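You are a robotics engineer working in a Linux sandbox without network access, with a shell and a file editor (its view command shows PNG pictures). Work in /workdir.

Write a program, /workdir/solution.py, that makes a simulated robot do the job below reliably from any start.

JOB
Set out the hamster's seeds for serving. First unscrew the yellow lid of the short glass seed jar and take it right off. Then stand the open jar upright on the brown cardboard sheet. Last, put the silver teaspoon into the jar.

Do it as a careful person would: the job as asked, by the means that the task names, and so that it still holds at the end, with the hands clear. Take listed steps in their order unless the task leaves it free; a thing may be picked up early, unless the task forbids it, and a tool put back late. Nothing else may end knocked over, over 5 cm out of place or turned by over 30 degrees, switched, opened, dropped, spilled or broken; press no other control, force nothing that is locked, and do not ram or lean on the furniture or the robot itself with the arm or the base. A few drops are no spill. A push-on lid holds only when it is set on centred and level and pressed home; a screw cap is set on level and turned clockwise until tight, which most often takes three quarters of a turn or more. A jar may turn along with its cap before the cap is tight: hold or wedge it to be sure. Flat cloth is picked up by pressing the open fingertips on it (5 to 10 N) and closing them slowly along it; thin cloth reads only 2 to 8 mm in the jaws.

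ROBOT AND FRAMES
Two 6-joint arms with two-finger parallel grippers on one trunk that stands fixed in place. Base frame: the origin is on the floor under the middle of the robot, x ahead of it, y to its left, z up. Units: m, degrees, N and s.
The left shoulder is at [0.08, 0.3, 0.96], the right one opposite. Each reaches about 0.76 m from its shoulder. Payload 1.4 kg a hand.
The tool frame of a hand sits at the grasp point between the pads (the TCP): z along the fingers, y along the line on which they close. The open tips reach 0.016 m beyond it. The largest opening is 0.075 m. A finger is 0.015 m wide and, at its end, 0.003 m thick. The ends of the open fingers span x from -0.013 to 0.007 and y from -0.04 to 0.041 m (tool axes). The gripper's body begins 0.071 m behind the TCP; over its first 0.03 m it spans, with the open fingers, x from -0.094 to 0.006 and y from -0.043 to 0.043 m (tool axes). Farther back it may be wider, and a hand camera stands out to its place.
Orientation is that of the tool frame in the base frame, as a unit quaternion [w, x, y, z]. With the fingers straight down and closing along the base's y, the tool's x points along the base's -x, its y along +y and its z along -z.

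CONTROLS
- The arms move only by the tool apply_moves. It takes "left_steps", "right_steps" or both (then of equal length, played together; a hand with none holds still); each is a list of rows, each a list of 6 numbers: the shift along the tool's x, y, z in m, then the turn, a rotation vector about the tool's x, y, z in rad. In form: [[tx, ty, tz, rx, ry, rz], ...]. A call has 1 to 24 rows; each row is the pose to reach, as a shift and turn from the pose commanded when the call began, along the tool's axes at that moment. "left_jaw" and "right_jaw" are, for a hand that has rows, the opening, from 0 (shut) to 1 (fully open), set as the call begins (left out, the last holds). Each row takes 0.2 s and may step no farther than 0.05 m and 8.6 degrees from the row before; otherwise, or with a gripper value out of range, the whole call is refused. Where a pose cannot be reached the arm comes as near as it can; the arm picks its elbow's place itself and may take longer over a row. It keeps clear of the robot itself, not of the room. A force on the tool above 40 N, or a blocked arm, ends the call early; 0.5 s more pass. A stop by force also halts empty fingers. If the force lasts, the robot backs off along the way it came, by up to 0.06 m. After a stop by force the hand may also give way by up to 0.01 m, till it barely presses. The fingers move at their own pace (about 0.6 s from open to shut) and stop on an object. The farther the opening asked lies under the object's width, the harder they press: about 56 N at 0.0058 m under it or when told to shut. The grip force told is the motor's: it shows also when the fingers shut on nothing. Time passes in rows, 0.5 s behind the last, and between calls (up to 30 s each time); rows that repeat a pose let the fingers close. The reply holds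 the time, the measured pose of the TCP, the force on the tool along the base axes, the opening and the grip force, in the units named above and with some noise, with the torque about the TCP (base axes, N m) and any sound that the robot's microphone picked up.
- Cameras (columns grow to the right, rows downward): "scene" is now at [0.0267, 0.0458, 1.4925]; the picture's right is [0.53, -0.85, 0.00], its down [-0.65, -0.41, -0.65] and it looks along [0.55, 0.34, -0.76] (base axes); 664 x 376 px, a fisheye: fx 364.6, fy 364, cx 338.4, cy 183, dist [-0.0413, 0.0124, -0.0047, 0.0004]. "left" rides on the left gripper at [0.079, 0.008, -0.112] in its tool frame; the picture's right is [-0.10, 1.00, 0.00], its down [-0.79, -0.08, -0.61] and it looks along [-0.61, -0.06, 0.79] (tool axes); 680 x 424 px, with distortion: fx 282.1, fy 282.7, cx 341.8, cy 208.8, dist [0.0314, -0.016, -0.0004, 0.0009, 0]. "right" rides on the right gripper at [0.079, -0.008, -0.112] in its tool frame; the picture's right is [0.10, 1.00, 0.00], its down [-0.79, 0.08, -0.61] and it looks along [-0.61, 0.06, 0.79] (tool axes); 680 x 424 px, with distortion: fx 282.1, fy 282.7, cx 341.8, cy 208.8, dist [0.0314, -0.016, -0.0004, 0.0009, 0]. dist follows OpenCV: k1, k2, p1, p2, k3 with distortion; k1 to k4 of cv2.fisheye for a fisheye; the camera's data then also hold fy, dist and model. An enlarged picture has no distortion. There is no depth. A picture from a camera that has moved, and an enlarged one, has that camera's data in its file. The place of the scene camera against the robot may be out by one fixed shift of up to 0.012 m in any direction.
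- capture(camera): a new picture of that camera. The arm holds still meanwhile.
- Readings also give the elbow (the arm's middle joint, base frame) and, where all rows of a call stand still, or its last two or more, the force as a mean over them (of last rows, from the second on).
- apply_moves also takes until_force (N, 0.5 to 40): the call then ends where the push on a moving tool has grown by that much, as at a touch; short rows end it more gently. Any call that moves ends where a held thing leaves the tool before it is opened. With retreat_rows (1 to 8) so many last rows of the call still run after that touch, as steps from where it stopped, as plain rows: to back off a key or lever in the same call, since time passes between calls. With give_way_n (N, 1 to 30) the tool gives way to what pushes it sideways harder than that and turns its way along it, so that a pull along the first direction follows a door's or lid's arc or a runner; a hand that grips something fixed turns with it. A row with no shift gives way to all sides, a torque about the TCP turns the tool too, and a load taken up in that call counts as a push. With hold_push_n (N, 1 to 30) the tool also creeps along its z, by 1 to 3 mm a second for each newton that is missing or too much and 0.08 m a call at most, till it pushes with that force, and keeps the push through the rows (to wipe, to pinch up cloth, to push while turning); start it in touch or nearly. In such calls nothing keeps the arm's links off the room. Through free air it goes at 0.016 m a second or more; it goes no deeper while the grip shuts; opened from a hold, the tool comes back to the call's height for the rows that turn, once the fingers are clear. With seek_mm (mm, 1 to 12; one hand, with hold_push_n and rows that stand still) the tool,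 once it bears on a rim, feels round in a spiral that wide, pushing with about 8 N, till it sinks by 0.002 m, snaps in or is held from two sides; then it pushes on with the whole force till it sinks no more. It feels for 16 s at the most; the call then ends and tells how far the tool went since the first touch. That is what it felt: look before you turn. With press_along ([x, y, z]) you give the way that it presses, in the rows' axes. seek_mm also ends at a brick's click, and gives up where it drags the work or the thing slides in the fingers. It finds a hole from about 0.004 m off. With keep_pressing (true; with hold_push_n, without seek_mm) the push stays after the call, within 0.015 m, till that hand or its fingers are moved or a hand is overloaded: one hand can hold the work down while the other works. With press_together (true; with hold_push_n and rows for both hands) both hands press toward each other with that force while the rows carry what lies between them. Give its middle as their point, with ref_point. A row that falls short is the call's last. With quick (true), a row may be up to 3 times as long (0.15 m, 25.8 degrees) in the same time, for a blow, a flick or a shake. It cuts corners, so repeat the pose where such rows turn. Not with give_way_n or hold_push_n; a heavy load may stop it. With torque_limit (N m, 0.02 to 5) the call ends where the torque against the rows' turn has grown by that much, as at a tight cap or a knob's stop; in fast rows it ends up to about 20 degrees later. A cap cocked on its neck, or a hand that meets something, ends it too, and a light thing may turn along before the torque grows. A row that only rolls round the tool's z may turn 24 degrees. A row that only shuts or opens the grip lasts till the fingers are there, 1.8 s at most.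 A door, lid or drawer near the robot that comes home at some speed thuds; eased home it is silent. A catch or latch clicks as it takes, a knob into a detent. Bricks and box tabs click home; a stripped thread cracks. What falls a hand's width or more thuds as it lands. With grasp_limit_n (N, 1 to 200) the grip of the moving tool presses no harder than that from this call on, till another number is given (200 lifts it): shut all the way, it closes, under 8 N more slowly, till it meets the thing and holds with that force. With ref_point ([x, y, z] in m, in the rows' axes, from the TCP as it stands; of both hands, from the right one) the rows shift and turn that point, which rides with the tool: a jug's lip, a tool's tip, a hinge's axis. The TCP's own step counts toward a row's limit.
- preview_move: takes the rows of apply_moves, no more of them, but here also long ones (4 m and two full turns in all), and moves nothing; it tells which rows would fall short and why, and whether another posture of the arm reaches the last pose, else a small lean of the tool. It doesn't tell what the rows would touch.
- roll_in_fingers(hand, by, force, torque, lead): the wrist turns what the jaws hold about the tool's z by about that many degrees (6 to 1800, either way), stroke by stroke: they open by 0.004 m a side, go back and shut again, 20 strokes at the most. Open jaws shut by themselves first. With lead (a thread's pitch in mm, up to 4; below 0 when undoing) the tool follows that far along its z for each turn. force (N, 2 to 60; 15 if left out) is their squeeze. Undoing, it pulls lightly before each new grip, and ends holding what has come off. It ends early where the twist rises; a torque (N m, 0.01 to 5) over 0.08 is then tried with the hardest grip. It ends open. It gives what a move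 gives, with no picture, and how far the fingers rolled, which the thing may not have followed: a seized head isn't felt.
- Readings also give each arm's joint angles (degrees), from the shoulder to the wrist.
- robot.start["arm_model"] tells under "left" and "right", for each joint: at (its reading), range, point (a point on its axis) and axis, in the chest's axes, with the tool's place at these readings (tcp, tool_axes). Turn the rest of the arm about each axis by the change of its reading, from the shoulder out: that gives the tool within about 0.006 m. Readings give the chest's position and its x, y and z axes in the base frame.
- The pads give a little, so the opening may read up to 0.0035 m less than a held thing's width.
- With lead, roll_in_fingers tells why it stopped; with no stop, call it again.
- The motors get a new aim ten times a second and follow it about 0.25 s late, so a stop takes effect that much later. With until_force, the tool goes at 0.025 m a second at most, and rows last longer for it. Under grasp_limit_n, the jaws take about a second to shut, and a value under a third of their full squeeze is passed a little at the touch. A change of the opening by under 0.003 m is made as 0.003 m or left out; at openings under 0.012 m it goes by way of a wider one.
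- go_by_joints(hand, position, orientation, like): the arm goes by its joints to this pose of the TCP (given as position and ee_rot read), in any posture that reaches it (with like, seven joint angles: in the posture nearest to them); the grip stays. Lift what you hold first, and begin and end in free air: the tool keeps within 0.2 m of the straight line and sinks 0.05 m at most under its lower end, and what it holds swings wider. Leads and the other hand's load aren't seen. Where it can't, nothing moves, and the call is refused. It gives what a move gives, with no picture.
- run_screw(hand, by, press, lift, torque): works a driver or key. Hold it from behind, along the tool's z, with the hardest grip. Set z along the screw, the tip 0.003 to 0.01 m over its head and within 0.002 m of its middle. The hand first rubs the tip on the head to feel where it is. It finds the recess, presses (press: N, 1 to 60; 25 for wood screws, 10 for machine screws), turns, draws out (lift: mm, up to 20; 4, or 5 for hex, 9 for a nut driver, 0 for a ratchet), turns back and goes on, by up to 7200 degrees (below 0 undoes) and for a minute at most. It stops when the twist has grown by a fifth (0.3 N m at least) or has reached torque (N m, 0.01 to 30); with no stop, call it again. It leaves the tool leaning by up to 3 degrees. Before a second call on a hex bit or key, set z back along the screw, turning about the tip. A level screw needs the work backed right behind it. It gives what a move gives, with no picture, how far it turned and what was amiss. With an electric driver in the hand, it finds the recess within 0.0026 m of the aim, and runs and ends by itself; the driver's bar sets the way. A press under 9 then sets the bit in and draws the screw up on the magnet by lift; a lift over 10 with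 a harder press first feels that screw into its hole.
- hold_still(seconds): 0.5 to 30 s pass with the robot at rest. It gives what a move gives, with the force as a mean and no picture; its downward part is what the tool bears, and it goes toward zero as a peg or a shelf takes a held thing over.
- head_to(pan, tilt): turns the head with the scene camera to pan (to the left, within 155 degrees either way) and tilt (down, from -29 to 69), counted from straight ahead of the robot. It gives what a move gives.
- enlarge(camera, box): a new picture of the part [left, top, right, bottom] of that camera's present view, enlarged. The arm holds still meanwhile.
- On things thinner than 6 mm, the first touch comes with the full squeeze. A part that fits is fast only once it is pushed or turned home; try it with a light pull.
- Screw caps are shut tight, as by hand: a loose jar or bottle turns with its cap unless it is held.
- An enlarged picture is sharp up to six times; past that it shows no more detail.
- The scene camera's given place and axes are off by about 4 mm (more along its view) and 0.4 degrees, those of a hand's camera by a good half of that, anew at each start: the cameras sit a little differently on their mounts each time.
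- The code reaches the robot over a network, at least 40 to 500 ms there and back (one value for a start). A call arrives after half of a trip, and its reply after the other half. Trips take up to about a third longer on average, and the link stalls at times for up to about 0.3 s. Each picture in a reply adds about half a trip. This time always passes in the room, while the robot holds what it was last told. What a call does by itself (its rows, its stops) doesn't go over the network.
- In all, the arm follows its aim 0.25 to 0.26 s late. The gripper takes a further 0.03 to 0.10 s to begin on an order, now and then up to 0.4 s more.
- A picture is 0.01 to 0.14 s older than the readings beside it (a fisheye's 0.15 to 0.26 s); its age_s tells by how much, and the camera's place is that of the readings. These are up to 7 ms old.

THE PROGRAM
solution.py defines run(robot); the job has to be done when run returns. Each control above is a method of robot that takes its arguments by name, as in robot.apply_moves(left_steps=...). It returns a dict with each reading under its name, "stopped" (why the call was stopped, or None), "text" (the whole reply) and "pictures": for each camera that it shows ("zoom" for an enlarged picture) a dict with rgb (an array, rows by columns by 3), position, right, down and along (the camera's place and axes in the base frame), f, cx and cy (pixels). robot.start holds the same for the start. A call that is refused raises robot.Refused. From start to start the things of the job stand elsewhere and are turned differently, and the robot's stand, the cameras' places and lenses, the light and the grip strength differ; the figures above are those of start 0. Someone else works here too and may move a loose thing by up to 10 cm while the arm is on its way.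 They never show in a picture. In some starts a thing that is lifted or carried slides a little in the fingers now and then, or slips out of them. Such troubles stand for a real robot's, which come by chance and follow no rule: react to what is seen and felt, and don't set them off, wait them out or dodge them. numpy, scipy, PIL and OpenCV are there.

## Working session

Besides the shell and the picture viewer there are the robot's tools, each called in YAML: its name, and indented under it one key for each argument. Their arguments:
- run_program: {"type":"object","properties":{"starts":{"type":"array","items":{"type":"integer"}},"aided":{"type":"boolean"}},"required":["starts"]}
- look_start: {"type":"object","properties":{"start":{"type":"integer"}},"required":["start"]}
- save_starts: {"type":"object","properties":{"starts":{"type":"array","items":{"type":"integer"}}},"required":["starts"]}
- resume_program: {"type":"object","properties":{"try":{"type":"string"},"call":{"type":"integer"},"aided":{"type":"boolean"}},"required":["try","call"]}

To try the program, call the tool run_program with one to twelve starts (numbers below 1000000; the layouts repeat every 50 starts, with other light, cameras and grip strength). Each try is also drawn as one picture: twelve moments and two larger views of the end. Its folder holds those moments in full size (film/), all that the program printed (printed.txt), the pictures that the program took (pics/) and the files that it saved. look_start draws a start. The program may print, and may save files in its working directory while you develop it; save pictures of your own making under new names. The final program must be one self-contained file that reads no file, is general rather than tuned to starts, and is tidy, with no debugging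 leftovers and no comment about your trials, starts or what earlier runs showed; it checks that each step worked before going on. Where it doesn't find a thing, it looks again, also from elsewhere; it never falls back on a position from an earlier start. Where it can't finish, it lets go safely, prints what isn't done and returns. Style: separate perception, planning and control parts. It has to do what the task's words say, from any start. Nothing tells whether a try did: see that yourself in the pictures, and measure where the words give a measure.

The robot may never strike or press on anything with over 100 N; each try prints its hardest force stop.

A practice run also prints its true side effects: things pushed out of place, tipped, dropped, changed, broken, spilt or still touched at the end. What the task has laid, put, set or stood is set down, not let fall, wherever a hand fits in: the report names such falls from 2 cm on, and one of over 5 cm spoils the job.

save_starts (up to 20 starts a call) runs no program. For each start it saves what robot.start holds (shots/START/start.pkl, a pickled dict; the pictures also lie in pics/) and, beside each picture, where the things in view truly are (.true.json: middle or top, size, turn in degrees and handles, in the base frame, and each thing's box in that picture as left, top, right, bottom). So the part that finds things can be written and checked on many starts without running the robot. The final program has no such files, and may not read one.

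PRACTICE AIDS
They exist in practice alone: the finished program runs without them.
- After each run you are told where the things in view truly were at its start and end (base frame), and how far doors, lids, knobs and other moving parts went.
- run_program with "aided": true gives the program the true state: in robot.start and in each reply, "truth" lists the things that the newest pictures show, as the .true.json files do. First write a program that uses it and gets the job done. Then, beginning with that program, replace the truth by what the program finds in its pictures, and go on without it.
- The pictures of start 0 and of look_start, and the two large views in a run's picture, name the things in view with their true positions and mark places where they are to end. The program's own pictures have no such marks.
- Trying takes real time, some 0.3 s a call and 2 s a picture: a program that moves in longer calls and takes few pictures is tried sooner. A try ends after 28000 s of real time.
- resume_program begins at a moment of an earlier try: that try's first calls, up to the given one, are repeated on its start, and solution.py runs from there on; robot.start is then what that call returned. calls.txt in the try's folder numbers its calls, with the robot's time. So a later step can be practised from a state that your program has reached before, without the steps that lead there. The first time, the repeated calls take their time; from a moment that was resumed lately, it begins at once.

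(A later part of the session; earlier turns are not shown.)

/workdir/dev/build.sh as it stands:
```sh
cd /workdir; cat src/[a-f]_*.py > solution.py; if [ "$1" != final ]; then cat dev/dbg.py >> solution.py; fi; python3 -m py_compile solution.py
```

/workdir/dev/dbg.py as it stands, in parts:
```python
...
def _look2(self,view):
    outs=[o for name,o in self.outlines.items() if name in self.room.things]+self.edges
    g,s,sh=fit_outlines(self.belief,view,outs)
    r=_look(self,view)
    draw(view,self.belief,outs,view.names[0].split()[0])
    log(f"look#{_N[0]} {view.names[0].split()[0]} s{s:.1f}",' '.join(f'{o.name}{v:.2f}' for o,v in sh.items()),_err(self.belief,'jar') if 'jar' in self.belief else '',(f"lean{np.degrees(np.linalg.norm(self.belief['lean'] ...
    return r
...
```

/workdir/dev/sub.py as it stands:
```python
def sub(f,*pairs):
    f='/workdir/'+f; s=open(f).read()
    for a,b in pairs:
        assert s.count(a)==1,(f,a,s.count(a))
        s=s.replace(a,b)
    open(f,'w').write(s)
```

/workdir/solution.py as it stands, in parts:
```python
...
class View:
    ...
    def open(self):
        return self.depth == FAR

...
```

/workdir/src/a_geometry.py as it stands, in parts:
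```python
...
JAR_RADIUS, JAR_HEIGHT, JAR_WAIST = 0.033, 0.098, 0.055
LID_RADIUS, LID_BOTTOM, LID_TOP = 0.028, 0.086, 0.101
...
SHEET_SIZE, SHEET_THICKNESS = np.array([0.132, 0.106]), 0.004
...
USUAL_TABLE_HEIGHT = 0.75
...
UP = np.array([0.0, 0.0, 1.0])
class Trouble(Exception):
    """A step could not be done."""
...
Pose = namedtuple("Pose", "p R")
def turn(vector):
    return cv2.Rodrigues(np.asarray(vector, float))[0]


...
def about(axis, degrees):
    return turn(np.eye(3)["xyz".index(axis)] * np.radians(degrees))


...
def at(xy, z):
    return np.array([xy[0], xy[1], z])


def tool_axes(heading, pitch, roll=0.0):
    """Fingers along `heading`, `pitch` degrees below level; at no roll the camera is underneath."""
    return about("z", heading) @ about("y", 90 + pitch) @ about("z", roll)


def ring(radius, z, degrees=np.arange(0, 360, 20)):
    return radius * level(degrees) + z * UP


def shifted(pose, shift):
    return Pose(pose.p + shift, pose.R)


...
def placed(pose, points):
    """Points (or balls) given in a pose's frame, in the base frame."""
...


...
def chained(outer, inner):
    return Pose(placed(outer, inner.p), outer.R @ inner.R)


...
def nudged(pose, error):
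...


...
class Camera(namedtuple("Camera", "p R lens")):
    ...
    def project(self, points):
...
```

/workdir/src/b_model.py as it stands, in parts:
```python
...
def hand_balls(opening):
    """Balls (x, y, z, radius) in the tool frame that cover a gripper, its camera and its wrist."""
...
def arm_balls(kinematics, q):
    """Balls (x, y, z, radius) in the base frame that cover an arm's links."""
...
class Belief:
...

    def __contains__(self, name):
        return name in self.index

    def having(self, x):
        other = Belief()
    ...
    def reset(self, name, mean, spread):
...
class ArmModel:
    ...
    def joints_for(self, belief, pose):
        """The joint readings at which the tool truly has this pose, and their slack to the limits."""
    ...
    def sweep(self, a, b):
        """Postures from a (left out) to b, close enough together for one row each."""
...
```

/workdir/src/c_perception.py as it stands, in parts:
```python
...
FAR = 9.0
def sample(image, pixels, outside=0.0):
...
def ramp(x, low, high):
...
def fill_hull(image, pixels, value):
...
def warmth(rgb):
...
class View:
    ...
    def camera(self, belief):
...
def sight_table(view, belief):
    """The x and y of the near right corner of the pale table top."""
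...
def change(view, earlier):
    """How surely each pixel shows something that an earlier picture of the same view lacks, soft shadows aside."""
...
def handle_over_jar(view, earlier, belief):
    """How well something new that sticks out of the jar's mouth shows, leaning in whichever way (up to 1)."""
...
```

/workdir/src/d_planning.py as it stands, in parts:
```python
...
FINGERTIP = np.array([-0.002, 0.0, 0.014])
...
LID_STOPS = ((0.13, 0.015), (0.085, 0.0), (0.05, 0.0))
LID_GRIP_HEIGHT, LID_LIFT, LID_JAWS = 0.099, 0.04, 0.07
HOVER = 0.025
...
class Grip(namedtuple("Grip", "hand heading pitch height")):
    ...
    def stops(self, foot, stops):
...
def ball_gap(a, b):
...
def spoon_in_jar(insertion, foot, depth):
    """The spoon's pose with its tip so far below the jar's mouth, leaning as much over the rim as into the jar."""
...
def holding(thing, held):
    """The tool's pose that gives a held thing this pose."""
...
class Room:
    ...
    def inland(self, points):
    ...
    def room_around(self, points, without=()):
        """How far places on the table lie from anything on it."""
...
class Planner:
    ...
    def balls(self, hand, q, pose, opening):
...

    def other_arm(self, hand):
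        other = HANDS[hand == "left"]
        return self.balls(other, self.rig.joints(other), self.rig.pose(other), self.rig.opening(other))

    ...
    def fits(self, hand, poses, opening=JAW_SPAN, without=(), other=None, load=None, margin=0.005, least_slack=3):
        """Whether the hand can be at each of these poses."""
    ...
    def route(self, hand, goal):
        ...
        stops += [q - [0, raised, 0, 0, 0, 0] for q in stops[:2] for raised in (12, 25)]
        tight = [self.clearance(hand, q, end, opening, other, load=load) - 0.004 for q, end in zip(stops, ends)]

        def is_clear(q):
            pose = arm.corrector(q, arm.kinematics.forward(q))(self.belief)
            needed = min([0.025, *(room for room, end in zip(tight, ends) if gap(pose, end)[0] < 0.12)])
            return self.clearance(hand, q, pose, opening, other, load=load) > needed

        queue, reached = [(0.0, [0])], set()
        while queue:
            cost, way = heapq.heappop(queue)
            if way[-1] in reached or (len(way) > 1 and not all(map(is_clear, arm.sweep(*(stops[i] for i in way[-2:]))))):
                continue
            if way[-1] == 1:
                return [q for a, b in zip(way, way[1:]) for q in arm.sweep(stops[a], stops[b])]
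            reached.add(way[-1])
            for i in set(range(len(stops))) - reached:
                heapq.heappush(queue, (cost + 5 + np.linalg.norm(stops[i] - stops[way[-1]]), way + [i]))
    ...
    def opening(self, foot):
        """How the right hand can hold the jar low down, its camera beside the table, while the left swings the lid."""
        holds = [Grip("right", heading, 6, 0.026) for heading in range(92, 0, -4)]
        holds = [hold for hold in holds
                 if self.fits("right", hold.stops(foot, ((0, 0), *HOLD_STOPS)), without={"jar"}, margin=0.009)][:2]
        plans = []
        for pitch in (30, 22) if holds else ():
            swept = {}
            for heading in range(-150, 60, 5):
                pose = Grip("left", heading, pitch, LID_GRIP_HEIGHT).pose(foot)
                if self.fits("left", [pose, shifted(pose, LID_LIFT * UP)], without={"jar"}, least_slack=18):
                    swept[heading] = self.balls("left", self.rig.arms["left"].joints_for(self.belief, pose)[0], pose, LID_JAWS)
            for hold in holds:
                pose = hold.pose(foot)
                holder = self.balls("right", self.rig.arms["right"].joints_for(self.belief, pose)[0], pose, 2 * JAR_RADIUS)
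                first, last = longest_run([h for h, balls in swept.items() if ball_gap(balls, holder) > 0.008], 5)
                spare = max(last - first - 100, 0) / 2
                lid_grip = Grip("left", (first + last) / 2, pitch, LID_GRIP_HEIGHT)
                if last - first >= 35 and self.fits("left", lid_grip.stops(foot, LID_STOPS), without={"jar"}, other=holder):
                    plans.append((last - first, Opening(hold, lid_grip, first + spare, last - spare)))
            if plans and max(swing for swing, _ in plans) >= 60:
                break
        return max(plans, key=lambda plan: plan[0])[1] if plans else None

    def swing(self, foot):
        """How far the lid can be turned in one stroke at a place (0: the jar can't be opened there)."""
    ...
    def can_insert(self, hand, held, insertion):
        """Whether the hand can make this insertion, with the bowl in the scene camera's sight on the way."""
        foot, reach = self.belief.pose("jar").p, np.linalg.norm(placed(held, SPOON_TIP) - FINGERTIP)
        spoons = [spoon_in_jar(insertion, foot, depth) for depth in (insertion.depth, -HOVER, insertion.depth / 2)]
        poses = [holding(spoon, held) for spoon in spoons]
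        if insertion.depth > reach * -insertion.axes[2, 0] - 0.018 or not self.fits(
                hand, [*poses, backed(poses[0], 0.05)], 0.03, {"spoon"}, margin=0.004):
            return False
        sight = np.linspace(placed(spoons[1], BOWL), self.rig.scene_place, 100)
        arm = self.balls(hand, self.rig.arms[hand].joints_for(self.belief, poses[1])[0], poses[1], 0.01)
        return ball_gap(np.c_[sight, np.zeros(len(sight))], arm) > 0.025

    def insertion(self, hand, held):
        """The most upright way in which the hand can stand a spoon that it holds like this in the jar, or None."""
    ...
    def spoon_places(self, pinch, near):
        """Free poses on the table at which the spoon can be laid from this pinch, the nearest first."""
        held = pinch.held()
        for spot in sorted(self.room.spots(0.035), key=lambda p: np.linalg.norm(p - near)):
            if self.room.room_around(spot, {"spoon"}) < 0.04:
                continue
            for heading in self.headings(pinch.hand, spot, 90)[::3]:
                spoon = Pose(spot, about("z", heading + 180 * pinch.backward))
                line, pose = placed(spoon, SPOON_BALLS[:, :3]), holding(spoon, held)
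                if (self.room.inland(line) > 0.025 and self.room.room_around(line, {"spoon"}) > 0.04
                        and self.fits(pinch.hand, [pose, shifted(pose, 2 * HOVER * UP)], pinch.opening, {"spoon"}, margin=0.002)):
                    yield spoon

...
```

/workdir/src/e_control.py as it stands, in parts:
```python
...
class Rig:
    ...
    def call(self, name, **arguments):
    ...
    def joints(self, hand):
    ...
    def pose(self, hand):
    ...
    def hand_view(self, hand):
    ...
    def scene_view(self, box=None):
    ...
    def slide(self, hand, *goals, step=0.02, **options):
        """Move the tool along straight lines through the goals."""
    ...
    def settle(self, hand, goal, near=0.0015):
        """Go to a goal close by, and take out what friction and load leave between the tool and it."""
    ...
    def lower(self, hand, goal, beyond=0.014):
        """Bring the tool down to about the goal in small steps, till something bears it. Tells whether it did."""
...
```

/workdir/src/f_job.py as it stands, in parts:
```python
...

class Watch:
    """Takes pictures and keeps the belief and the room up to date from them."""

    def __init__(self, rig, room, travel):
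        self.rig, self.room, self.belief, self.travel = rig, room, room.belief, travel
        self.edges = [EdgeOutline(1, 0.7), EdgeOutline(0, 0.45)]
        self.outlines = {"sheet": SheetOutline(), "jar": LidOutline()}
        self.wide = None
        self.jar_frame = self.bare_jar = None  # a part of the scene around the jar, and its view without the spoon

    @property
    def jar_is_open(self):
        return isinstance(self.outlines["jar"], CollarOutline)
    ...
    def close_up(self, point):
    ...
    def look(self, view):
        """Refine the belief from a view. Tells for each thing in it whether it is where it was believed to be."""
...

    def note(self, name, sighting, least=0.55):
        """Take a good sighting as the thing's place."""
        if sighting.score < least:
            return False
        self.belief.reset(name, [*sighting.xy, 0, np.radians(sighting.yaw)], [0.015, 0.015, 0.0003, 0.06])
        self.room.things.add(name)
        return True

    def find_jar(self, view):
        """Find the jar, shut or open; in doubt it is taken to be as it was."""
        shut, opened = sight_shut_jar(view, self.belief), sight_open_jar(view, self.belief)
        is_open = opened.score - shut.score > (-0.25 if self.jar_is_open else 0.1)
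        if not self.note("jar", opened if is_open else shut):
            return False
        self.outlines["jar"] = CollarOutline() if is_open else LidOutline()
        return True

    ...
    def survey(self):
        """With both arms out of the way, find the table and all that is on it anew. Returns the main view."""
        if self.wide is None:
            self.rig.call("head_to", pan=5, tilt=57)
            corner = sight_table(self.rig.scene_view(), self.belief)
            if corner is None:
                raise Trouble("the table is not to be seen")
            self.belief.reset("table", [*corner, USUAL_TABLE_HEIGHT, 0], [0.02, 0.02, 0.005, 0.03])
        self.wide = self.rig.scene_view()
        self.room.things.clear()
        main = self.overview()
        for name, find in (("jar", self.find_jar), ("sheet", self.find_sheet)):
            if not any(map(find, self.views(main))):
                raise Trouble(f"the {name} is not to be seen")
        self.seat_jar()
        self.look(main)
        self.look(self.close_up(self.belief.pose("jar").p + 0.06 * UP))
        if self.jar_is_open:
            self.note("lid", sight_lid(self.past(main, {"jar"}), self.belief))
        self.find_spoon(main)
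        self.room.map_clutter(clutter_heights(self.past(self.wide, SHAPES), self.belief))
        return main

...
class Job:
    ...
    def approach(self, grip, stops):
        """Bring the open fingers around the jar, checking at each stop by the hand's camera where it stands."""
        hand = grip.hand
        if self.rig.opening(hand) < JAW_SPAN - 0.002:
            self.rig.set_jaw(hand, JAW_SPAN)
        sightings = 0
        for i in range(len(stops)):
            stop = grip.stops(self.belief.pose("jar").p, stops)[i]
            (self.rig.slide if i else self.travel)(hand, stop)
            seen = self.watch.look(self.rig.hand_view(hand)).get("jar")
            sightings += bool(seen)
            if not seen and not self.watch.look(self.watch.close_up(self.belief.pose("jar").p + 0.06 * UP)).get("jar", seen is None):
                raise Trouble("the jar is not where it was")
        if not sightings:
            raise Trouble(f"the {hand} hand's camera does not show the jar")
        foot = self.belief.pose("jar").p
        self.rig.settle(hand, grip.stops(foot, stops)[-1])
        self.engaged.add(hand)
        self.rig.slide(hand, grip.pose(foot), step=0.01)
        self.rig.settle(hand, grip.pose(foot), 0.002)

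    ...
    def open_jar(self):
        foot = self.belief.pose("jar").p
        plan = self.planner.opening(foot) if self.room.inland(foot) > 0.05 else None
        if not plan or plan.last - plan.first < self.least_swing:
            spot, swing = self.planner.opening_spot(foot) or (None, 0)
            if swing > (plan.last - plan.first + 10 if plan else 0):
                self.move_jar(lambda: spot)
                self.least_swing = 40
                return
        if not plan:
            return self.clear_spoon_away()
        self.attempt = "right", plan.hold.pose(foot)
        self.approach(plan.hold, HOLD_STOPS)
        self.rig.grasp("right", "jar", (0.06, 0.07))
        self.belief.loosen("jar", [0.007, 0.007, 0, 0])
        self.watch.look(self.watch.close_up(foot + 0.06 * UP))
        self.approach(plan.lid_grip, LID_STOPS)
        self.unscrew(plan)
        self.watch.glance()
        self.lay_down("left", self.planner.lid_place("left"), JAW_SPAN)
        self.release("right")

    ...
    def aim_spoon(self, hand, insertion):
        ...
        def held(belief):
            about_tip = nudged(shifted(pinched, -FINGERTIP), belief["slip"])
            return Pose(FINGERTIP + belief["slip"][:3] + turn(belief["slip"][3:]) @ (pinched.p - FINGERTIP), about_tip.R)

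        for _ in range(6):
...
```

```bash
cd /workdir && cat src/c_perception.py
```

```text
# ======================================================================= perception: pictures

WORK_AREA = np.array([[0.24, -0.42], [0.86, 0.56]])
FARTHEST_REACH = 0.76
FAR = 9.0


def sample(image, pixels, outside=0.0):
    pixels = np.asarray(pixels, np.float32)
    flat = pixels.reshape(-1, pixels.shape[-2], 2)
    values = cv2.remap(image.astype(np.float32, copy=False), flat[..., 0], flat[..., 1], cv2.INTER_LINEAR,
                       borderValue=[outside] * 3)
    return values.reshape(pixels.shape[:-1] + image.shape[2:])


def ramp(x, low, high):
    return np.clip((x - low) / (high - low), 0, 1)


def disc(radius):
    return cv2.getStructuringElement(cv2.MORPH_ELLIPSE, (2 * int(round(radius)) + 1,) * 2)


def fill_hull(image, pixels, value):
    cv2.fillConvexPoly(image, cv2.convexHull(np.round(np.clip(pixels, -3000, 3000)).astype(np.int32)), value)


def silhouette(size, parts):
    """The mask of convex parts that are given by the pixels of their corners."""
    mask = np.zeros(size, np.uint8)
    for corners in parts:
        fill_hull(mask, corners, 1)
    return mask


def warmth(rgb):
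    return (rgb[..., 0] - rgb[..., 2]) / (rgb[..., 0] + rgb[..., 2] + 0.04)


def yellowness(rgb):
    red, green = rgb[..., 0], rgb[..., 1]
    return ramp(warmth(rgb) + 0.12 * ramp(green, 0.65, 0.8), 0.42, 0.55) * ramp(green / (red + 0.01), 0.4, 0.5) * ramp(red, 0.07, 0.14)


def tanness(rgb):
    red, green = rgb[..., 0], rgb[..., 1]
    return ramp(warmth(rgb), 0.09, 0.17) * ramp(red, 0.3, 0.45) * ramp(red - green, -0.03, 0.0)


def glow(rgb):
    return rgb[..., 0] - rgb[..., 2]


def streakiness(rgb, radius):
    """Bright warm lines that are less than about twice so many pixels wide."""
    return ramp(cv2.morphologyEx(glow(rgb), cv2.MORPH_TOPHAT, disc(radius)), 0.05, 0.16)


def colourfulness(rgb):
    return np.ptp(rgb, axis=-1) / (rgb.max(-1) + 0.15)


def paleness(rgb):
    return ramp(rgb.min(-1), 0.5, 0.7) * ramp(colourfulness(rgb), 0.2, 0.12)


class View:
    """A picture with its colours balanced, its camera as a function of the belief, and what is hidden in it."""

    def __init__(self, picture, correct, names):
        self.lens, self.names = Lens(picture), list(names)
        axes = np.array([picture["right"], picture["down"], picture["along"]]).T
        self.told = Pose(np.asarray(picture["position"], float), Rotation.from_matrix(axes).as_matrix())
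        self.correct = correct
        rgb = cv2.GaussianBlur(picture["rgb"].astype(np.float32), (0, 0), 0.7)
        palest = rgb.min(2)
        self.rgb = rgb / np.maximum(np.median(rgb[palest >= np.percentile(palest, 88)], axis=0), 40)
        self.depth = np.full(palest.shape, FAR, np.float32)  # how far each pixel sees before something hides the rest

    @property
    def open(self):
        return self.depth == FAR

    def camera(self, belief):
        return Camera(*self.correct(belief, self.told), self.lens)

    def behind(self, belief, parts=(), balls=()):
        """A copy of the view in which these convex parts and balls hide what is behind them."""
        camera, hulls = self.camera(belief), []
        for corners in parts:
            edges = ((corners[:, None] + corners) / 2).reshape(-1, 3)
            edges = edges[within(camera, edges)[:, 2] > 0.01]
            if len(edges) > 2:
                hulls.append(edges)
        for ball in balls:
            ray = ball[:3] - camera.p
            if unit(ray) @ camera.R[:, 2] > 0.4 and np.linalg.norm(ray) > 2 * ball[3]:
                across = unit(np.cross(ray, camera.R[:, 1]))
                hulls.append(ball[:3] + ring(ball[3], 0)[:, :2] @ [across, np.cross(across, unit(ray))])
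        depth = np.full_like(self.depth, FAR)
        for distance, i in sorted(((np.linalg.norm(hull.mean(0) - camera.p), i) for i, hull in enumerate(hulls)), reverse=True):
            fill_hull(depth, camera.project(hulls[i]), distance)
        view = copy.copy(self)
        view.depth = np.minimum(self.depth, cv2.erode(depth, disc(4)))
        return view


class TopView:
    """A view redrawn from straight above, true to scale at one height over the table (rows: y, columns: x)."""

    def __init__(self, view, belief, height, area=WORK_AREA, cell=0.002):
        self.camera, self.origin, self.cell = view.camera(belief), area[0], cell
        xs, ys = (np.arange(low, high, cell) for low, high in area.T)
        self.places = np.stack(np.meshgrid(xs, ys, belief["table"][2] + height), -1)[:, :, 0]
        pixels = self.camera.project(self.places)
        ahead = unit(self.places - self.camera.p) @ self.camera.R[:, 2] > 0.55
        self.rgb, self.open = sample(view.rgb, pixels), (sample(view.open, pixels) > 0.99) & ahead
        self.inland = within(belief.pose("table"), self.places)[..., :2].min(-1)

    def blur(self, image, width):
        return cv2.GaussianBlur(image, (0, 0), width / self.cell)

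    def stamp(self, parts):
        reach = int(0.11 / self.cell)
        return silhouette((2 * reach + 1,) * 2, [part[:, :2] / self.cell + reach for part in parts])

    def search(self, inside, around, shape, margin, turns=(0,), weight=1.0, doubt=1.0):
        """The place on the table and the turn (degrees) at which a shape fits best, and how well (up to 1)."""
        pixel, degrees, score = best_match(inside, around, self.open, shape, margin / self.cell, turns,
                                           weight * (self.inland > 0), doubt)
        return Sighting(self.origin + pixel * self.cell, degrees, score)


Sighting = namedtuple("Sighting", "xy yaw score")


def best_match(inside, around, seen, shape, margin, turns, weight, doubt=1.0):
    """The pixel and turn at which a shape best lies on `inside` and a border around it on `around`, and that score.
    Hidden pixels count as a poor match, with `doubt` times the weight of the others."""
    border = cv2.dilate(shape, disc(2 * margin)) - cv2.dilate(shape, disc(margin))
    counts = np.where(seen, 1, doubt).astype(np.float32)
    pairs = [(np.where(seen, image, unseen).astype(np.float32) * counts, mask.astype(np.float32) / mask.sum())
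             for image, unseen, mask in ((inside, 0.3, shape), (1.5 * (around - 1), -0.2, border))]

    def mean_under(image, mask):
        total = cv2.filter2D(image, -1, mask, borderType=cv2.BORDER_CONSTANT)
        return total if doubt == 1 else total / cv2.filter2D(counts, -1, mask)

    matches = []
    for degrees in turns:
        spin = cv2.getRotationMatrix2D([len(shape) // 2] * 2, -float(degrees), 1)
        scores = weight * sum(mean_under(image, cv2.warpAffine(mask, spin, mask.shape)) for image, mask in pairs)
        row, column = np.unravel_index(np.argmax(scores), scores.shape)
        matches.append((np.array([column, row]), degrees, scores[row, column]))
    return max(matches, key=lambda match: match[2])


# ======================================================================= perception: finding things

def sight_table(view, belief):
    """The x and y of the near right corner of the pale table top."""
    top = TopView(view, belief, 0.0, cell=0.004)
    pale = cv2.morphologyEx(((paleness(top.rgb) > 0.6) & top.open).astype(np.uint8), cv2.MORPH_OPEN, disc(3))
    labels, count = ndimage.label(pale)
    if not count:
        return None
    table = labels == np.argmax(np.bincount(labels.ravel())[1:]) + 1
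    near = np.percentile(table.argmax(1)[table.any(1)], 30)
    right = np.percentile(table.argmax(0)[table.any(0)], 30)
    return top.origin + np.array([near, right]) * top.cell


def seeds_beneath(view, top, height):
    """For each place of a top view, how surely dark seeds show where a jar's shoulder would be."""
    shoulders = top.places + 0.028 * unit((top.camera.p - top.places) * [1, 1, 0]) + (0.072 - height) * UP
    light = sample(view.rgb, top.camera.project(shoulders)).mean(-1)
    return ramp(cv2.erode(cv2.blur(light, (3, 3)), disc(2)), 0.33, 0.18)


def sight_shut_jar(view, belief):
    top = TopView(view, belief, 0.092)
    return top.search(yellowness(top.rgb), ramp(colourfulness(top.rgb), 0.45, 0.3), top.stamp(SHAPES["lid"]), 0.008,
                      weight=seeds_beneath(view, top, 0.092))


def sight_open_jar(view, belief):
    top = TopView(view, belief, COLLAR_HEIGHT)
    streaks = streakiness(top.rgb, 2)
    collar = top.stamp([ring(COLLAR_RADIUS + 0.001, 0)]) - top.stamp([ring(COLLAR_RADIUS - 0.002, 0)])
    return top.search(cv2.dilate(streaks, disc(1)), 1 - streaks, collar, 0.004,
                      weight=seeds_beneath(view, top, COLLAR_HEIGHT))


def sight_lid(view, belief):
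    top = TopView(view, belief, 0.008)
    return top.search(ramp(warmth(top.rgb), 0.15, 0.3) * ramp(top.rgb[..., 0], 0.55, 0.7), paleness(top.rgb),
                      top.stamp(SHAPES["lid"]), 0.008)


def sight_sheet(view, belief):
    top = TopView(view, belief, SHEET_THICKNESS, cell=0.003)
    top.open &= top.inland > 0
    return top.search(tanness(top.rgb), paleness(top.rgb), top.stamp(SHAPES["sheet"]), 0.007, range(0, 180, 6))


def sight_spoon(view, belief, near=None, reach=0.04):
    """Looks all over the table, or more closely within reach of an earlier pose. Steel shows by its fine detail."""
    if near is None:
        top, turns, darkest = TopView(view, belief, 0.007), range(0, 360, 5), 0.3
        weight = top.places[..., 0] < FARTHEST_REACH
    else:
        top = TopView(view, belief, 0.007, near.p[:2] + [[-0.12], [0.12]], 0.001)
        turns, darkest = heading_of(near.R[:, 0]) + np.arange(-16, 17, 2), 0.1
        weight = np.linalg.norm((top.places - near.p)[..., :2], axis=-1) < reach
    top.open &= top.inland > 0.006
    light = top.rgb.mean(-1)
    detail = top.blur(np.abs(light - top.blur(light, 0.002)) / (top.blur(light, 0.006) + 0.05), 0.001)
    detail = cv2.morphologyEx(detail, cv2.MORPH_CLOSE, disc(0.005 / top.cell))
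    grain = np.percentile(detail[top.open], 30) if top.open.any() else 0
    painted = cv2.morphologyEx(colourfulness(top.rgb), cv2.MORPH_OPEN, disc(0.008 / top.cell))
    steel = ramp(detail - grain, 0.015, 0.065) * ramp(painted, 0.4, 0.25)
    return top.search(steel, (1 - steel) * ramp(light, darkest, 1.7 * darkest), top.stamp(SHAPES["spoon"]), 0.007,
                      turns, weight, 1.0 if near is None else 0.2)


def clutter_heights(view, belief, cell=0.01):
    """How high something may stand at each place of the work area: up to where bare table shows behind it."""
    top = TopView(view, belief, 0.0, cell=cell)
    covered = cv2.morphologyEx(((paleness(view.rgb) < 0.4) * view.open).astype(np.uint8), cv2.MORPH_OPEN, disc(1))
    standing, heights = top.open & (top.inland > 0.012), np.zeros(top.open.shape)
    for height in np.arange(0, 0.25, cell):
        standing &= sample(covered, top.camera.project(top.places + height * UP), outside=1.0) > 0.5
        heights += cell * standing
    return heights


def slide_of_jar(view, earlier, belief, jar):
    """How far (m) the seeds of a held jar with this pose have moved between two pictures of the hand's camera."""
    camera, size = view.camera(belief), np.array(view.open.shape[::-1])
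    pixels = camera.project(placed(jar, np.vstack([ring(0.02, 0.012), ring(0.02, 0.06)])))
    (left, top), (right, bottom) = np.clip([pixels.min(0), pixels.max(0)], 0, size).astype(int)
    now, before = (np.log(np.clip(v.rgb.mean(-1), 0.03, 0.3)).astype(np.float32) for v in (view, earlier))
    scores = cv2.matchTemplate(now, before[top:bottom, left:right], cv2.TM_CCOEFF_NORMED)
    shift = np.subtract(np.unravel_index(np.argmax(scores), scores.shape), (top, left))
    return np.linalg.norm(shift) * (np.linalg.norm((jar.p - camera.p)[:2]) - JAR_RADIUS) / view.lens.focal[0]


def change(view, earlier):
    """How surely each pixel shows something that an earlier picture of the same view lacks, soft shadows aside."""
    ratio = np.log((view.rgb + 0.1) / (earlier.rgb + 0.1))
    shade = cv2.medianBlur(np.clip(128 + 80 * ratio.mean(-1), 0, 255).astype(np.uint8), 121) / 80 - 1.6
    return ramp(np.abs(ratio - shade[..., None]).max(-1), 0.1, 0.3)


def sight_spoon_aloft(view, earlier, belief, spoon, reach):
    """The pixel of the spoon's bowl within about `reach` of where this pose puts it, and how well it matched.
    The spoon may have rolled over in the fingers."""
    camera = view.camera(belief)
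    bowl, scale = camera.project(placed(spoon, BOWL)), view.lens.focal[0] / np.linalg.norm(spoon.p - camera.p)
    away = np.linalg.norm(np.moveaxis(np.indices(view.open.shape)[::-1], 0, -1) - bowl, axis=-1) / scale
    new, half, matches = change(view, earlier), int(0.1 * scale), []
    for roll in range(0, 360, 90):
        parts = [placed(spoon, (part - BOWL) @ about("x", roll) + BOWL) for part in SHAPES["spoon"][2:]]
        shape = silhouette((2 * half + 1,) * 2, [camera.project(part) - bowl + half for part in parts])
        matches.append(best_match(new, 1 - new, view.open, shape, 0.003 * scale, range(-24, 25, 4),
                                  np.maximum(1 - 0.3 * (away / reach) ** 2, 0)))
    pixel, _, score = max(matches, key=lambda match: match[2])
    return pixel, score


def handle_over_jar(view, earlier, belief):
    """How well something new that sticks out of the jar's mouth shows, leaning in whichever way (up to 1)."""
    heights = np.linspace(0.004, 0.026, 12)[:, None]
    lines = np.array([(JAR_HEIGHT + heights) * UP + (out + heights * out / 0.04) * level(azimuth)
                      for azimuth in range(0, 360, 8) for out in np.arange(0, 0.025, 0.003)])
    return sample(change(view, earlier) * view.open, view.camera(belief).project(placed(belief.pose("jar"), lines))).mean(1).max()


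# ======================================================================= perception: fitting outlines

Trace = namedtuple("Trace", "points pixels normals ranges")  # a border: on the thing, in the picture, and how far off


class Outline:
    """The visible border of a thing. `curves` gives, in the thing's frame, lines of points with a point
    on their inner side; `member` is 1 on the thing; `contrast` drops across its border."""

    least_drop, least_share, searched = 0.06, 0.45, True

    @staticmethod
    def response(image, pixels, steps):
        return sample(image, pixels - steps) - sample(image, pixels + steps)

    def pose(self, belief):
        return belief.pose(self.name)

    def trace(self, belief, camera):
        pose = self.pose(belief)
        points, pixels, normals = [np.zeros((0, 3))], [np.zeros((0, 2))], [np.zeros((0, 2))]
        for line, inner in self.curves(within(pose, camera.p)):
            seen = camera.project(placed(pose, line))
            normal = unit(np.gradient(seen, axis=0))[:, ::-1] * [1, -1]
            inward = camera.project(placed(pose, line + 0.002 * unit(inner - line))) - seen
            ahead = unit(placed(pose, line) - camera.p) @ camera.R[:, 2] > 0.55
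            points.append(line[ahead])
            pixels.append(seen[ahead])
            normals.append((normal * -np.sign((normal * inward).sum(1, keepdims=True)))[ahead])
        points, pixels, normals = map(np.concatenate, (points, pixels, normals))
        return Trace(points, pixels, normals, np.linalg.norm(placed(pose, points) - camera.p, axis=1))


class JarOutline(Outline):
    """A border on the jar, which leans about its waist when it stands on the edge of the sheet."""

    name = "jar"

    def pose(self, belief):
        lean, waist = turn(at(belief["lean"], 0)), JAR_WAIST * UP
        return Pose(belief.pose("jar").p + waist - lean @ waist, lean)


class LidOutline(JarOutline):
    """The lid on the jar, together with the collar under it."""

    inset = 2
    member = staticmethod(yellowness)

    @staticmethod
    def contrast(rgb):
        return rgb[..., 0] - 2 * rgb[..., 2]

    @staticmethod
    def curves(eye):
        facing, middle = heading_of(eye), (LID_BOTTOM + LID_TOP) / 2 * UP
        half = np.degrees(np.arccos(min(LID_RADIUS / (np.hypot(*eye[:2]) + 1e-9), 1)))
        near = facing + np.linspace(-0.88, 0.88, 20) * half
        far = facing + 180 + np.linspace(-0.92, 0.92, 24) * (180 - half)
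        curves = [(ring(LID_RADIUS, LID_TOP, far if eye[2] > LID_TOP else near), middle)]
        if half > 25:
            curves.append((ring(COLLAR_RADIUS + 0.0015, COLLAR_HEIGHT - 0.001, near), middle))
            curves += [(np.linspace(ring(LID_RADIUS, LID_BOTTOM + 0.003, side), ring(LID_RADIUS, LID_TOP - 0.003, side), 8),
                        middle) for side in (facing - half, facing + half)]
        return curves


class CollarOutline(JarOutline):
    """The collar of the open jar: a thin line, not a border."""

    inset, least_share = 0, 0.35
    contrast = staticmethod(glow)

    @staticmethod
    def member(rgb):
        return cv2.dilate(streakiness(rgb, 6), disc(1))

    @staticmethod
    def response(image, pixels, steps):
        depth = steps + 3.5 * unit(steps)
        return sample(image, pixels) - (sample(image, pixels - depth) + sample(image, pixels + depth)) / 2

    @staticmethod
    def curves(eye):
        return [(ring(COLLAR_RADIUS, COLLAR_HEIGHT, np.arange(0, 360, 6)), COLLAR_HEIGHT * UP)]


class SheetOutline(Outline):
    name, inset = "sheet", 2
    member, contrast = staticmethod(tanness), staticmethod(glow)

    @staticmethod
    def curves(eye):
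        corners = np.array([[1, 1, 1], [1, -1, 1], [-1, -1, 1], [-1, 1, 1], [1, 1, 1]]) * at(SHEET_SIZE / 2, SHEET_THICKNESS)
        if eye[2] < 0.2 * np.linalg.norm(eye):
            return []
        return [(np.linspace(a, b, 18)[1:-1], SHEET_THICKNESS * UP) for a, b in zip(corners, corners[1:])]


class EdgeOutline(Outline):
    """One of the two table edges that meet at its near right corner."""

    name, inset = "table", 2
    member = staticmethod(paleness)
    least_drop, searched = 0.12, False

    def __init__(self, axis, length):
        self.line = np.linspace(0.02, length, int(length * 90))[:, None] * np.eye(3)[axis]

    @staticmethod
    def contrast(rgb):
        return rgb.min(-1)

    def curves(self, eye):
        return [(self.line, self.line + [0.01, 0.01, 0])] if eye[2] > 0.04 else []


def best_shift(view, outline, member, trace, reach):
    """The shift of an outline in the picture at which it best borders on its colour."""
    steps = np.arange(-reach, reach + 1, max(1.0, reach / 20))
    shifts = np.stack(np.meshgrid(steps, steps), -1).reshape(-1, 1, 2)
    score = (outline.response(member, trace.pixels + shifts, (2.5 + reach / 15) * trace.normals)
             * (sample(view.depth, trace.pixels + shifts) > trace.ranges)).mean(1)
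    return shifts[np.argmax(score - 0.02 * np.linalg.norm(shifts[:, 0], axis=1) / reach), 0]


def find_edges(view, outline, member, contrast, trace, window):
    """How far out along each normal the border lies, whether it was found, and whether it was in view."""
    steps, pixels, normals = np.arange(-window, window + 0.1, 0.25), trace.pixels, trace.normals[:, None]
    track = pixels[:, None] + normals * steps[:, None]
    drop = outline.response(contrast, track, normals)
    on_thing = sample(member, track - outline.inset * normals)
    best, rows = np.argmax(drop * on_thing, axis=1), np.arange(len(pixels))
    near = np.clip(best[:, None] + np.arange(-5, 6), 0, len(steps) - 1)
    weight = np.maximum(drop[rows[:, None], near] - 0.6 * drop[rows, best, None], 1e-9)
    offsets = (steps[near] * weight).sum(1) / weight.sum(1)
    visible = sample(view.depth, pixels[:, None] + normals * [[-3], [0], [3]]).min(1) > trace.ranges
    found = (visible & (drop[rows, best] > outline.least_drop) & (on_thing[rows, best] > 0.4)
             & (best > 0) & (best < len(steps) - 1))
    return offsets, found, visible


def fit_outlines(belief, view, outlines):
    """Fit the belief to the borders seen in a picture. Returns the fitted belief, how far that is from the old
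    one (in standard deviations), and for each outline in view the share of it that was met."""
    images = {o: (o.member(view.rgb), o.contrast(view.rgb)) for o in outlines}
    guess, P, shares, surprise = belief.having(belief.x.copy()), belief.P, {}, 0.0
    for stage, window in enumerate((7, 6, 4, 3, 2.5)):
        traces = {o: o.trace(guess, view.camera(guess)) for o in outlines}
        traces, blocks, shares = {o: t for o, t in traces.items() if len(t.points) >= 8}, [], {}
        if not traces:
            break

        def outward(b):
            camera = view.camera(b)
            return np.concatenate([(camera.project(placed(o.pose(b), t.points)) * t.normals).sum(1)
                                   for o, t in traces.items()])
        slopes = guess.slopes(outward, [*view.names, "table", "lean", *(o.name for o in outlines)])[1]
        ends = np.cumsum([len(t.points) for t in traces.values()])
        for (outline, trace), rows in zip(traces.items(), np.split(slopes, ends)):
            doubt = np.sqrt(((rows @ P) * rows).sum(1)).mean()
            shift, width = np.zeros(2), window
            if outline.searched and stage == 0:
                shift = best_shift(view, outline, images[outline][0], trace, np.clip(3.5 * doubt, 12, 70))
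            elif not outline.searched:
                if stage == 0 and blocks:
                    continue
                width = np.clip(3 * doubt, window, 25)
            offsets, found, visible = find_edges(view, outline, *images[outline],
                                                 trace._replace(pixels=trace.pixels + shift), width)
            if visible.sum() < max(8, 0.3 * len(visible) * outline.searched):
                continue
            shares[outline] = (found & (np.abs(offsets) < 1.5)).sum() / visible.sum()
            if found.sum() >= max(6, outline.least_share * visible.sum()):
                blocks.append((rows[found], (offsets + trace.normals @ shift)[found]))
        if not blocks:
            break
        rows, offsets = (np.concatenate(v) for v in zip(*blocks))
        group = np.concatenate([np.full(len(b[1]), i) for i, b in enumerate(blocks)])
        misfit, scale = offsets + rows @ (guess.x - belief.x), np.ones(len(offsets))
        for _ in range(4):
            noise = np.diag(scale * 1.2 ** 2) + 0.5 ** 2 * (group[:, None] == group)
            x, P = belief.solved(rows, misfit, noise)
            scale = 1 + ((misfit - rows @ (x - belief.x)) / (window / 3)) ** 4
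        guess = belief.having(x)
        surprise = np.sqrt(max((x - belief.x) @ np.linalg.pinv(belief.P, 1e-12, True) @ (x - belief.x), 0))
    guess.P = P
    return guess, surprise, shares
```

```bash
cd /workdir && sh dev/build.sh final && awk 'length>120{print FILENAME":"FNR": "$0}' src/*.py; python3 - <<'E'
import ast,re,collections
s=open('/workdir/solution.py').read(); t=ast.parse(s)
words=collections.Counter(re.findall(r'[A-Za-z_]\w*',s))
for n in ast.walk(t):
    if isinstance(n,(ast.FunctionDef,ast.ClassDef)) and words[n.name]<2: print('unused def',n.name)
    if isinstance(n,ast.Name) and isinstance(n.ctx,ast.Store) and words[n.id]<2: print('unused name',n.id,n.lineno)
    if isinstance(n,ast.arg) and words[n.arg]<2: print('unused arg',n.arg)
    if isinstance(n,ast.Attribute) and isinstance(n.ctx,ast.Store) and words[n.attr]<2: print('unused attr',n.attr)
    if isinstance(n,ast.alias) and words[n.name]<2: print('unused import',n.name)
    if isinstance(n,ast.FunctionDef):
        loads={m.id for m in ast.walk(n) if isinstance(m,ast.Name) and isinstance(m.ctx,ast.Load)}
        for m in ast.walk(n):
            if isinstance(m,ast.Name) and isinstance(m.ctx,ast.Store) and m.id not in loads and m.id!='_': print('unused local',n.name,m.id)
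        for a in n.args.args:
            if a.arg not in loads and a.arg!='self': print('unused param',n.name,a.arg)
E
grep -n "tool_axes(" src/*.py | grep -v "def " | cut -c1-140
```

```text
src/c_perception.py:44:     return ramp(warmth(rgb) + 0.12 * ramp(green, 0.65, 0.8), 0.42, 0.55) * ramp(green / (red + 0.01), 0.4, 0.5) * ramp(red, 0.07, 0.14)
src/c_perception.py:103:         for distance, i in sorted(((np.linalg.norm(hull.mean(0) - camera.p), i) for i, hull in enumerate(hulls)), reverse=True):
src/c_perception.py:278:     return sample(change(view, earlier) * view.open, view.camera(belief).project(placed(belief.pose("jar"), lines))).mean(1).max()
src/c_perception.py:343:             curves += [(np.linspace(ring(LID_RADIUS, LID_BOTTOM + 0.003, side), ring(LID_RADIUS, LID_TOP - 0.003, side), 8),
src/c_perception.py:374:         corners = np.array([[1, 1, 1], [1, -1, 1], [-1, -1, 1], [-1, 1, 1], [1, 1, 1]]) * at(SHEET_SIZE / 2, SHEET_THICKNESS)
src/d_planning.py:206:             if way[-1] in reached or (len(way) > 1 and not all(map(is_clear, arm.sweep(*(stops[i] for i in way[-2:]))))):
src/d_planning.py:286:                     swept[heading] = self.balls("left", self.rig.arms["left"].joints_for(self.belief, pose)[0], pose, LID_JAWS)
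src/d_planning.py:289:                 holder = self.balls("right", self.rig.arms["right"].joints_for(self.belief, pose)[0], pose, 2 * JAR_RADIUS)
src/d_planning.py:293:                 if last - first >= 35 and self.fits("left", lid_grip.stops(foot, LID_STOPS), without={"jar"}, other=holder):
src/d_planning.py:305:         """A place near the table's edge where the jar can be opened even if set a little off, and its swing; or None."""
src/d_planning.py:395:                         and self.fits(pinch.hand, [pose, shifted(pose, 2 * HOVER * UP)], pinch.opening, {"spoon"}, margin=0.002)):
src/e_control.py:82:                 balls += [*placed(pose, hand_balls(opening)[:4]), *arm_balls(self.arms[hand].kinematics, self.joints(hand))]
src/f_job.py:93:         """Look for the spoon near its believed place, and refine the belief if it matches that well. Returns the match."""
src/f_job.py:125:         return bool(self.bare_jar) and handle_over_jar(self.rig.scene_view(self.jar_frame), self.bare_jar, self.belief) > 0.8
src/f_job.py:270:             if not seen and not self.watch.look(self.watch.close_up(self.belief.pose("jar").p + 0.06 * UP)).get("jar", seen is None):
src/f_job.py:470:         way = [holding(spoon_in_jar(insertion, foot, depth), held) for depth in (0, insertion.depth - 0.012, insertion.depth)]
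src/f_job.py:487:             return Pose(FINGERTIP + belief["slip"][:3] + turn(belief["slip"][3:]) @ (pinched.p - FINGERTIP), about_tip.R)
unused import numpy
unused def __getitem__
unused def __contains__
unused param curves eye
src/d_planning.py:5:PARKED = {hand: Pose(np.array([0.27, y, 0.95]), tool_axes(0, 90)) for hand, y in zip(HANDS, (0.42, -0.40))}
src/d_planning.py:37:        return Pose(foot + self.height * UP - 0.003 * level(self.heading), tool_axes(self.heading, self.pitch))
src/d_planning.py:51:        R = spoon.R @ tool_axes(180 * self.backward + self.skew, self.pitch)
src/f_job.py:38:            self.travel(hand, Pose(np.array([0.4, PARKED[hand].p[1] / 3, 0.98]), tool_axes(0, pitch)))
```

```bash
cd /workdir && mkdir -p bak && cp -r src bak/src_031 && python3 - <<'E'
exec(open('dev/sub.py').read())
sub('src/a_geometry.py',
('''def tool_axes(heading, pitch, roll=0.0):
    """Fingers along `heading`, `pitch` degrees below level; at no roll the camera is underneath."""
    return about("z", heading) @ about("y", 90 + pitch) @ about("z", roll)
''','''def tool_axes(heading, pitch):
    """Fingers along `heading`, `pitch` degrees below level, with the hand's camera underneath."""
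    return about("z", heading) @ about("y", 90 + pitch)
'''))
sub('src/b_model.py',
('''    def __contains__(self, name):
        return name in self.index

''',''))
sub('dev/dbg.py',("if 'jar' in self.belief else","if 'jar' in self.belief.index else"))
sub('src/c_perception.py',
('''    return ramp(warmth(rgb) + 0.12 * ramp(green, 0.65, 0.8), 0.42, 0.55) * ramp(green / (red + 0.01), 0.4, 0.5) * ramp(red, 0.07, 0.14)
''','''    warm = ramp(warmth(rgb) + 0.12 * ramp(green, 0.65, 0.8), 0.42, 0.55)
    return warm * ramp(green / (red + 0.01), 0.4, 0.5) * ramp(red, 0.07, 0.14)
'''),
('''        depth = np.full_like(self.depth, FAR)
        for distance, i in sorted(((np.linalg.norm(hull.mean(0) - camera.p), i) for i, hull in enumerate(hulls)), reverse=True):
            fill_hull(depth, camera.project(hulls[i]), distance)
''','''        depth, distances = np.full_like(self.depth, FAR), [np.linalg.norm(hull.mean(0) - camera.p) for hull in hulls]
        for i in np.argsort(distances)[::-1]:
            fill_hull(depth, camera.project(hulls[i]), distances[i])
'''),
('''    return sample(change(view, earlier) * view.open, view.camera(belief).project(placed(belief.pose("jar"), lines))).mean(1).max()
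''','''    pixels = view.camera(belief).project(placed(belief.pose("jar"), lines))
    return sample(change(view, earlier) * view.open, pixels).mean(1).max()
'''),
('''            curves += [(np.linspace(ring(LID_RADIUS, LID_BOTTOM + 0.003, side), ring(LID_RADIUS, LID_TOP - 0.003, side), 8),
                        middle) for side in (facing - half, facing + half)]
''','''            heights = np.linspace(LID_BOTTOM + 0.003, LID_TOP - 0.003, 8)[:, None]
            curves += [(ring(LID_RADIUS, heights, side), middle) for side in (facing - half, facing + half)]
'''),
('''        corners = np.array([[1, 1, 1], [1, -1, 1], [-1, -1, 1], [-1, 1, 1], [1, 1, 1]]) * at(SHEET_SIZE / 2, SHEET_THICKNESS)
        if eye[2] < 0.2 * np.linalg.norm(eye):
            return []
''','''        if eye[2] < 0.2 * np.linalg.norm(eye):
            return []
        corners = [at(SHEET_SIZE / 2 * way, SHEET_THICKNESS) for way in ((1, 1), (1, -1), (-1, -1), (-1, 1), (1, 1))]
'''))
sub('src/d_planning.py',
('''    def other_arm(self, hand):
''','''    def balls_at(self, hand, pose, opening):
        return self.balls(hand, self.rig.arms[hand].joints_for(self.belief, pose)[0], pose, opening)

    def other_arm(self, hand):
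'''),
('''        queue, reached = [(0.0, [0])], set()
''','''        def last_leg_is_clear(way):
            return len(way) == 1 or all(map(is_clear, arm.sweep(stops[way[-2]], stops[way[-1]])))

        queue, reached = [(0.0, [0])], set()
'''),
('''            if way[-1] in reached or (len(way) > 1 and not all(map(is_clear, arm.sweep(*(stops[i] for i in way[-2:]))))):
''','''            if way[-1] in reached or not last_leg_is_clear(way):
'''),
('''self.balls("left", self.rig.arms["left"].joints_for(self.belief, pose)[0], pose, LID_JAWS)''','''self.balls_at("left", pose, LID_JAWS)'''),
('''                pose = hold.pose(foot)
                holder = self.balls("right", self.rig.arms["right"].joints_for(self.belief, pose)[0], pose, 2 * JAR_RADIUS)
''','''                holder = self.balls_at("right", hold.pose(foot), 2 * JAR_RADIUS)
'''),
('''                if last - first >= 35 and self.fits("left", lid_grip.stops(foot, LID_STOPS), without={"jar"}, other=holder):
''','''                way_in = lid_grip.stops(foot, LID_STOPS)
                if last - first >= 35 and self.fits("left", way_in, without={"jar"}, other=holder):
'''),
('''"""A place near the table's edge where the jar can be opened even if set a little off, and its swing; or None."""''',
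'''"""A place near the table's edge where the jar can be opened even if set a little off, with its swing."""'''),
('''                if (self.room.inland(line) > 0.025 and self.room.room_around(line, {"spoon"}) > 0.04
                        and self.fits(pinch.hand, [pose, shifted(pose, 2 * HOVER * UP)], pinch.opening, {"spoon"}, margin=0.002)):
''','''                poses = [pose, shifted(pose, 2 * HOVER * UP)]
                if (self.room.inland(line) > 0.025 and self.room.room_around(line, {"spoon"}) > 0.04
                        and self.fits(pinch.hand, poses, pinch.opening, {"spoon"}, margin=0.002)):
'''),
('''        arm = self.balls(hand, self.rig.arms[hand].joints_for(self.belief, poses[1])[0], poses[1], 0.01)
        return ball_gap(np.c_[sight, np.zeros(len(sight))], arm) > 0.025
''','''        return ball_gap(np.c_[sight, np.zeros(len(sight))], self.balls_at(hand, poses[1], 0.01)) > 0.025
'''))
sub('src/e_control.py',
('''                balls += [*placed(pose, hand_balls(opening)[:4]), *arm_balls(self.arms[hand].kinematics, self.joints(hand))]
''','''                balls.extend(placed(pose, hand_balls(opening)[:4]))
                balls.extend(arm_balls(self.arms[hand].kinematics, self.joints(hand)))
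'''))
sub('src/f_job.py',
('''class Watch:
    """Takes pictures and keeps the belief and the room up to date from them."""
''','''class Watch:
    """Takes pictures and keeps the belief and the room up to date from them."""

    HEAD_AIMS = ((5, 57), (-15, 50), (25, 50))  # pan and tilt
'''),
('''    def note(self, name, sighting, least=0.55):
''','''    def look_at_jar(self):
        return self.look(self.close_up(self.belief.pose("jar").p + 0.06 * UP))

    def note(self, name, sighting, least=0.55):
'''),
('''    def find_jar(self, view):
''','''    def find_table(self):
        for pan, tilt in self.HEAD_AIMS:
            self.rig.call("head_to", pan=pan, tilt=tilt)
            corner = sight_table(self.rig.scene_view(), self.belief)
            if corner is not None:
                self.belief.reset("table", [*corner, USUAL_TABLE_HEIGHT, 0], [0.02, 0.02, 0.005, 0.03])
                return True
        return False

    def find_jar(self, view):
'''),
('''        if self.wide is None:
            self.rig.call("head_to", pan=5, tilt=57)
            corner = sight_table(self.rig.scene_view(), self.belief)
            if corner is None:
                raise Trouble("the table is not to be seen")
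            self.belief.reset("table", [*corner, USUAL_TABLE_HEIGHT, 0], [0.02, 0.02, 0.005, 0.03])
''','''        if self.wide is None and not self.find_table():
            raise Trouble("the table is not to be seen")
'''),
('''        self.look(main)
        self.look(self.close_up(self.belief.pose("jar").p + 0.06 * UP))
''','''        self.look(main)
        self.look_at_jar()
'''),
('''"""Look for the spoon near its believed place, and refine the belief if it matches that well. Returns the match."""''',
'''"""How well the spoon shows near its believed place; if at least that well, the belief is refined."""'''),
('''        return bool(self.bare_jar) and handle_over_jar(self.rig.scene_view(self.jar_frame), self.bare_jar, self.belief) > 0.8
''','''        if self.bare_jar is None:
            return False
        return handle_over_jar(self.rig.scene_view(self.jar_frame), self.bare_jar, self.belief) > 0.8
'''),
('''            seen = self.watch.look(self.rig.hand_view(hand)).get("jar")
            sightings += bool(seen)
            if not seen and not self.watch.look(self.watch.close_up(self.belief.pose("jar").p + 0.06 * UP)).get("jar", seen is None):
                raise Trouble("the jar is not where it was")
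''','''            met = self.watch.look(self.rig.hand_view(hand))
            if met.get("jar"):
                sightings += 1
            elif {**met, **self.watch.look_at_jar()}.get("jar") is False:
                raise Trouble("the jar is not where it was")
'''),
('''        self.watch.look(self.watch.close_up(foot + 0.06 * UP))
''','''        self.watch.look_at_jar()
'''),
('''        way = [holding(spoon_in_jar(insertion, foot, depth), held) for depth in (0, insertion.depth - 0.012, insertion.depth)]
        self.spoon_was_over_jar = True
        self.rig.slide(hand, way[0], step=0.008)
        self.rig.settle(hand, way[0], 0.003)
        self.rig.slide(hand, way[1], step=0.005)
        self.rig.lower(hand, way[2], 0.0)
''','''        mouth, deep, deepest = (holding(spoon_in_jar(insertion, foot, depth), held)
                                for depth in (0, insertion.depth - 0.012, insertion.depth))
        self.spoon_was_over_jar = True
        self.rig.slide(hand, mouth, step=0.008)
        self.rig.settle(hand, mouth, 0.003)
        self.rig.slide(hand, deep, step=0.005)
        self.rig.lower(hand, deepest, 0.0)
'''),
('''            about_tip = nudged(shifted(pinched, -FINGERTIP), belief["slip"])
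            return Pose(FINGERTIP + belief["slip"][:3] + turn(belief["slip"][3:]) @ (pinched.p - FINGERTIP), about_tip.R)
''','''            return chained(nudged(Pose(FINGERTIP, np.eye(3)), belief["slip"]), shifted(pinched, -FINGERTIP))
'''))
E
sh dev/build.sh final; awk 'length>120{print FILENAME":"FNR": "$0}' src/*.py; wc -l solution.py; python3 dev/plantest.py 0 4 13 | cut -c1-220; sh dev/build.sh
```

```text
1971 solution.py
0 fetch r35 to [0.14  0.065] z0.012 hold 88 p30 -100..-30 t3 lid[-0.07  0.41] carry l35 z0.012 t0 MOVE ('left', -0.02, 0, 70, True) [ 0.45 -0.  ] a-0.033 r90b cost-10 t3
4 hold 88 p30 -105..-30 t0 lid[0.15 0.23] carry l35 z0.012 t0 MOVE ('right', 0.005, 0, 52, True) [ 0.52 -0.04] MOVE ('left', 0.005, 0, 52, True) [0.49 0.28] a-0.033 l90b cost-4 t8
13 fetch r35 to [0.115 0.065] z0.012 hold 72 p22 -100..-50 t4 lid[-0.02  0.47] carry l35 z0.012 t0 a-0.033 l50f cost-9 t1
```

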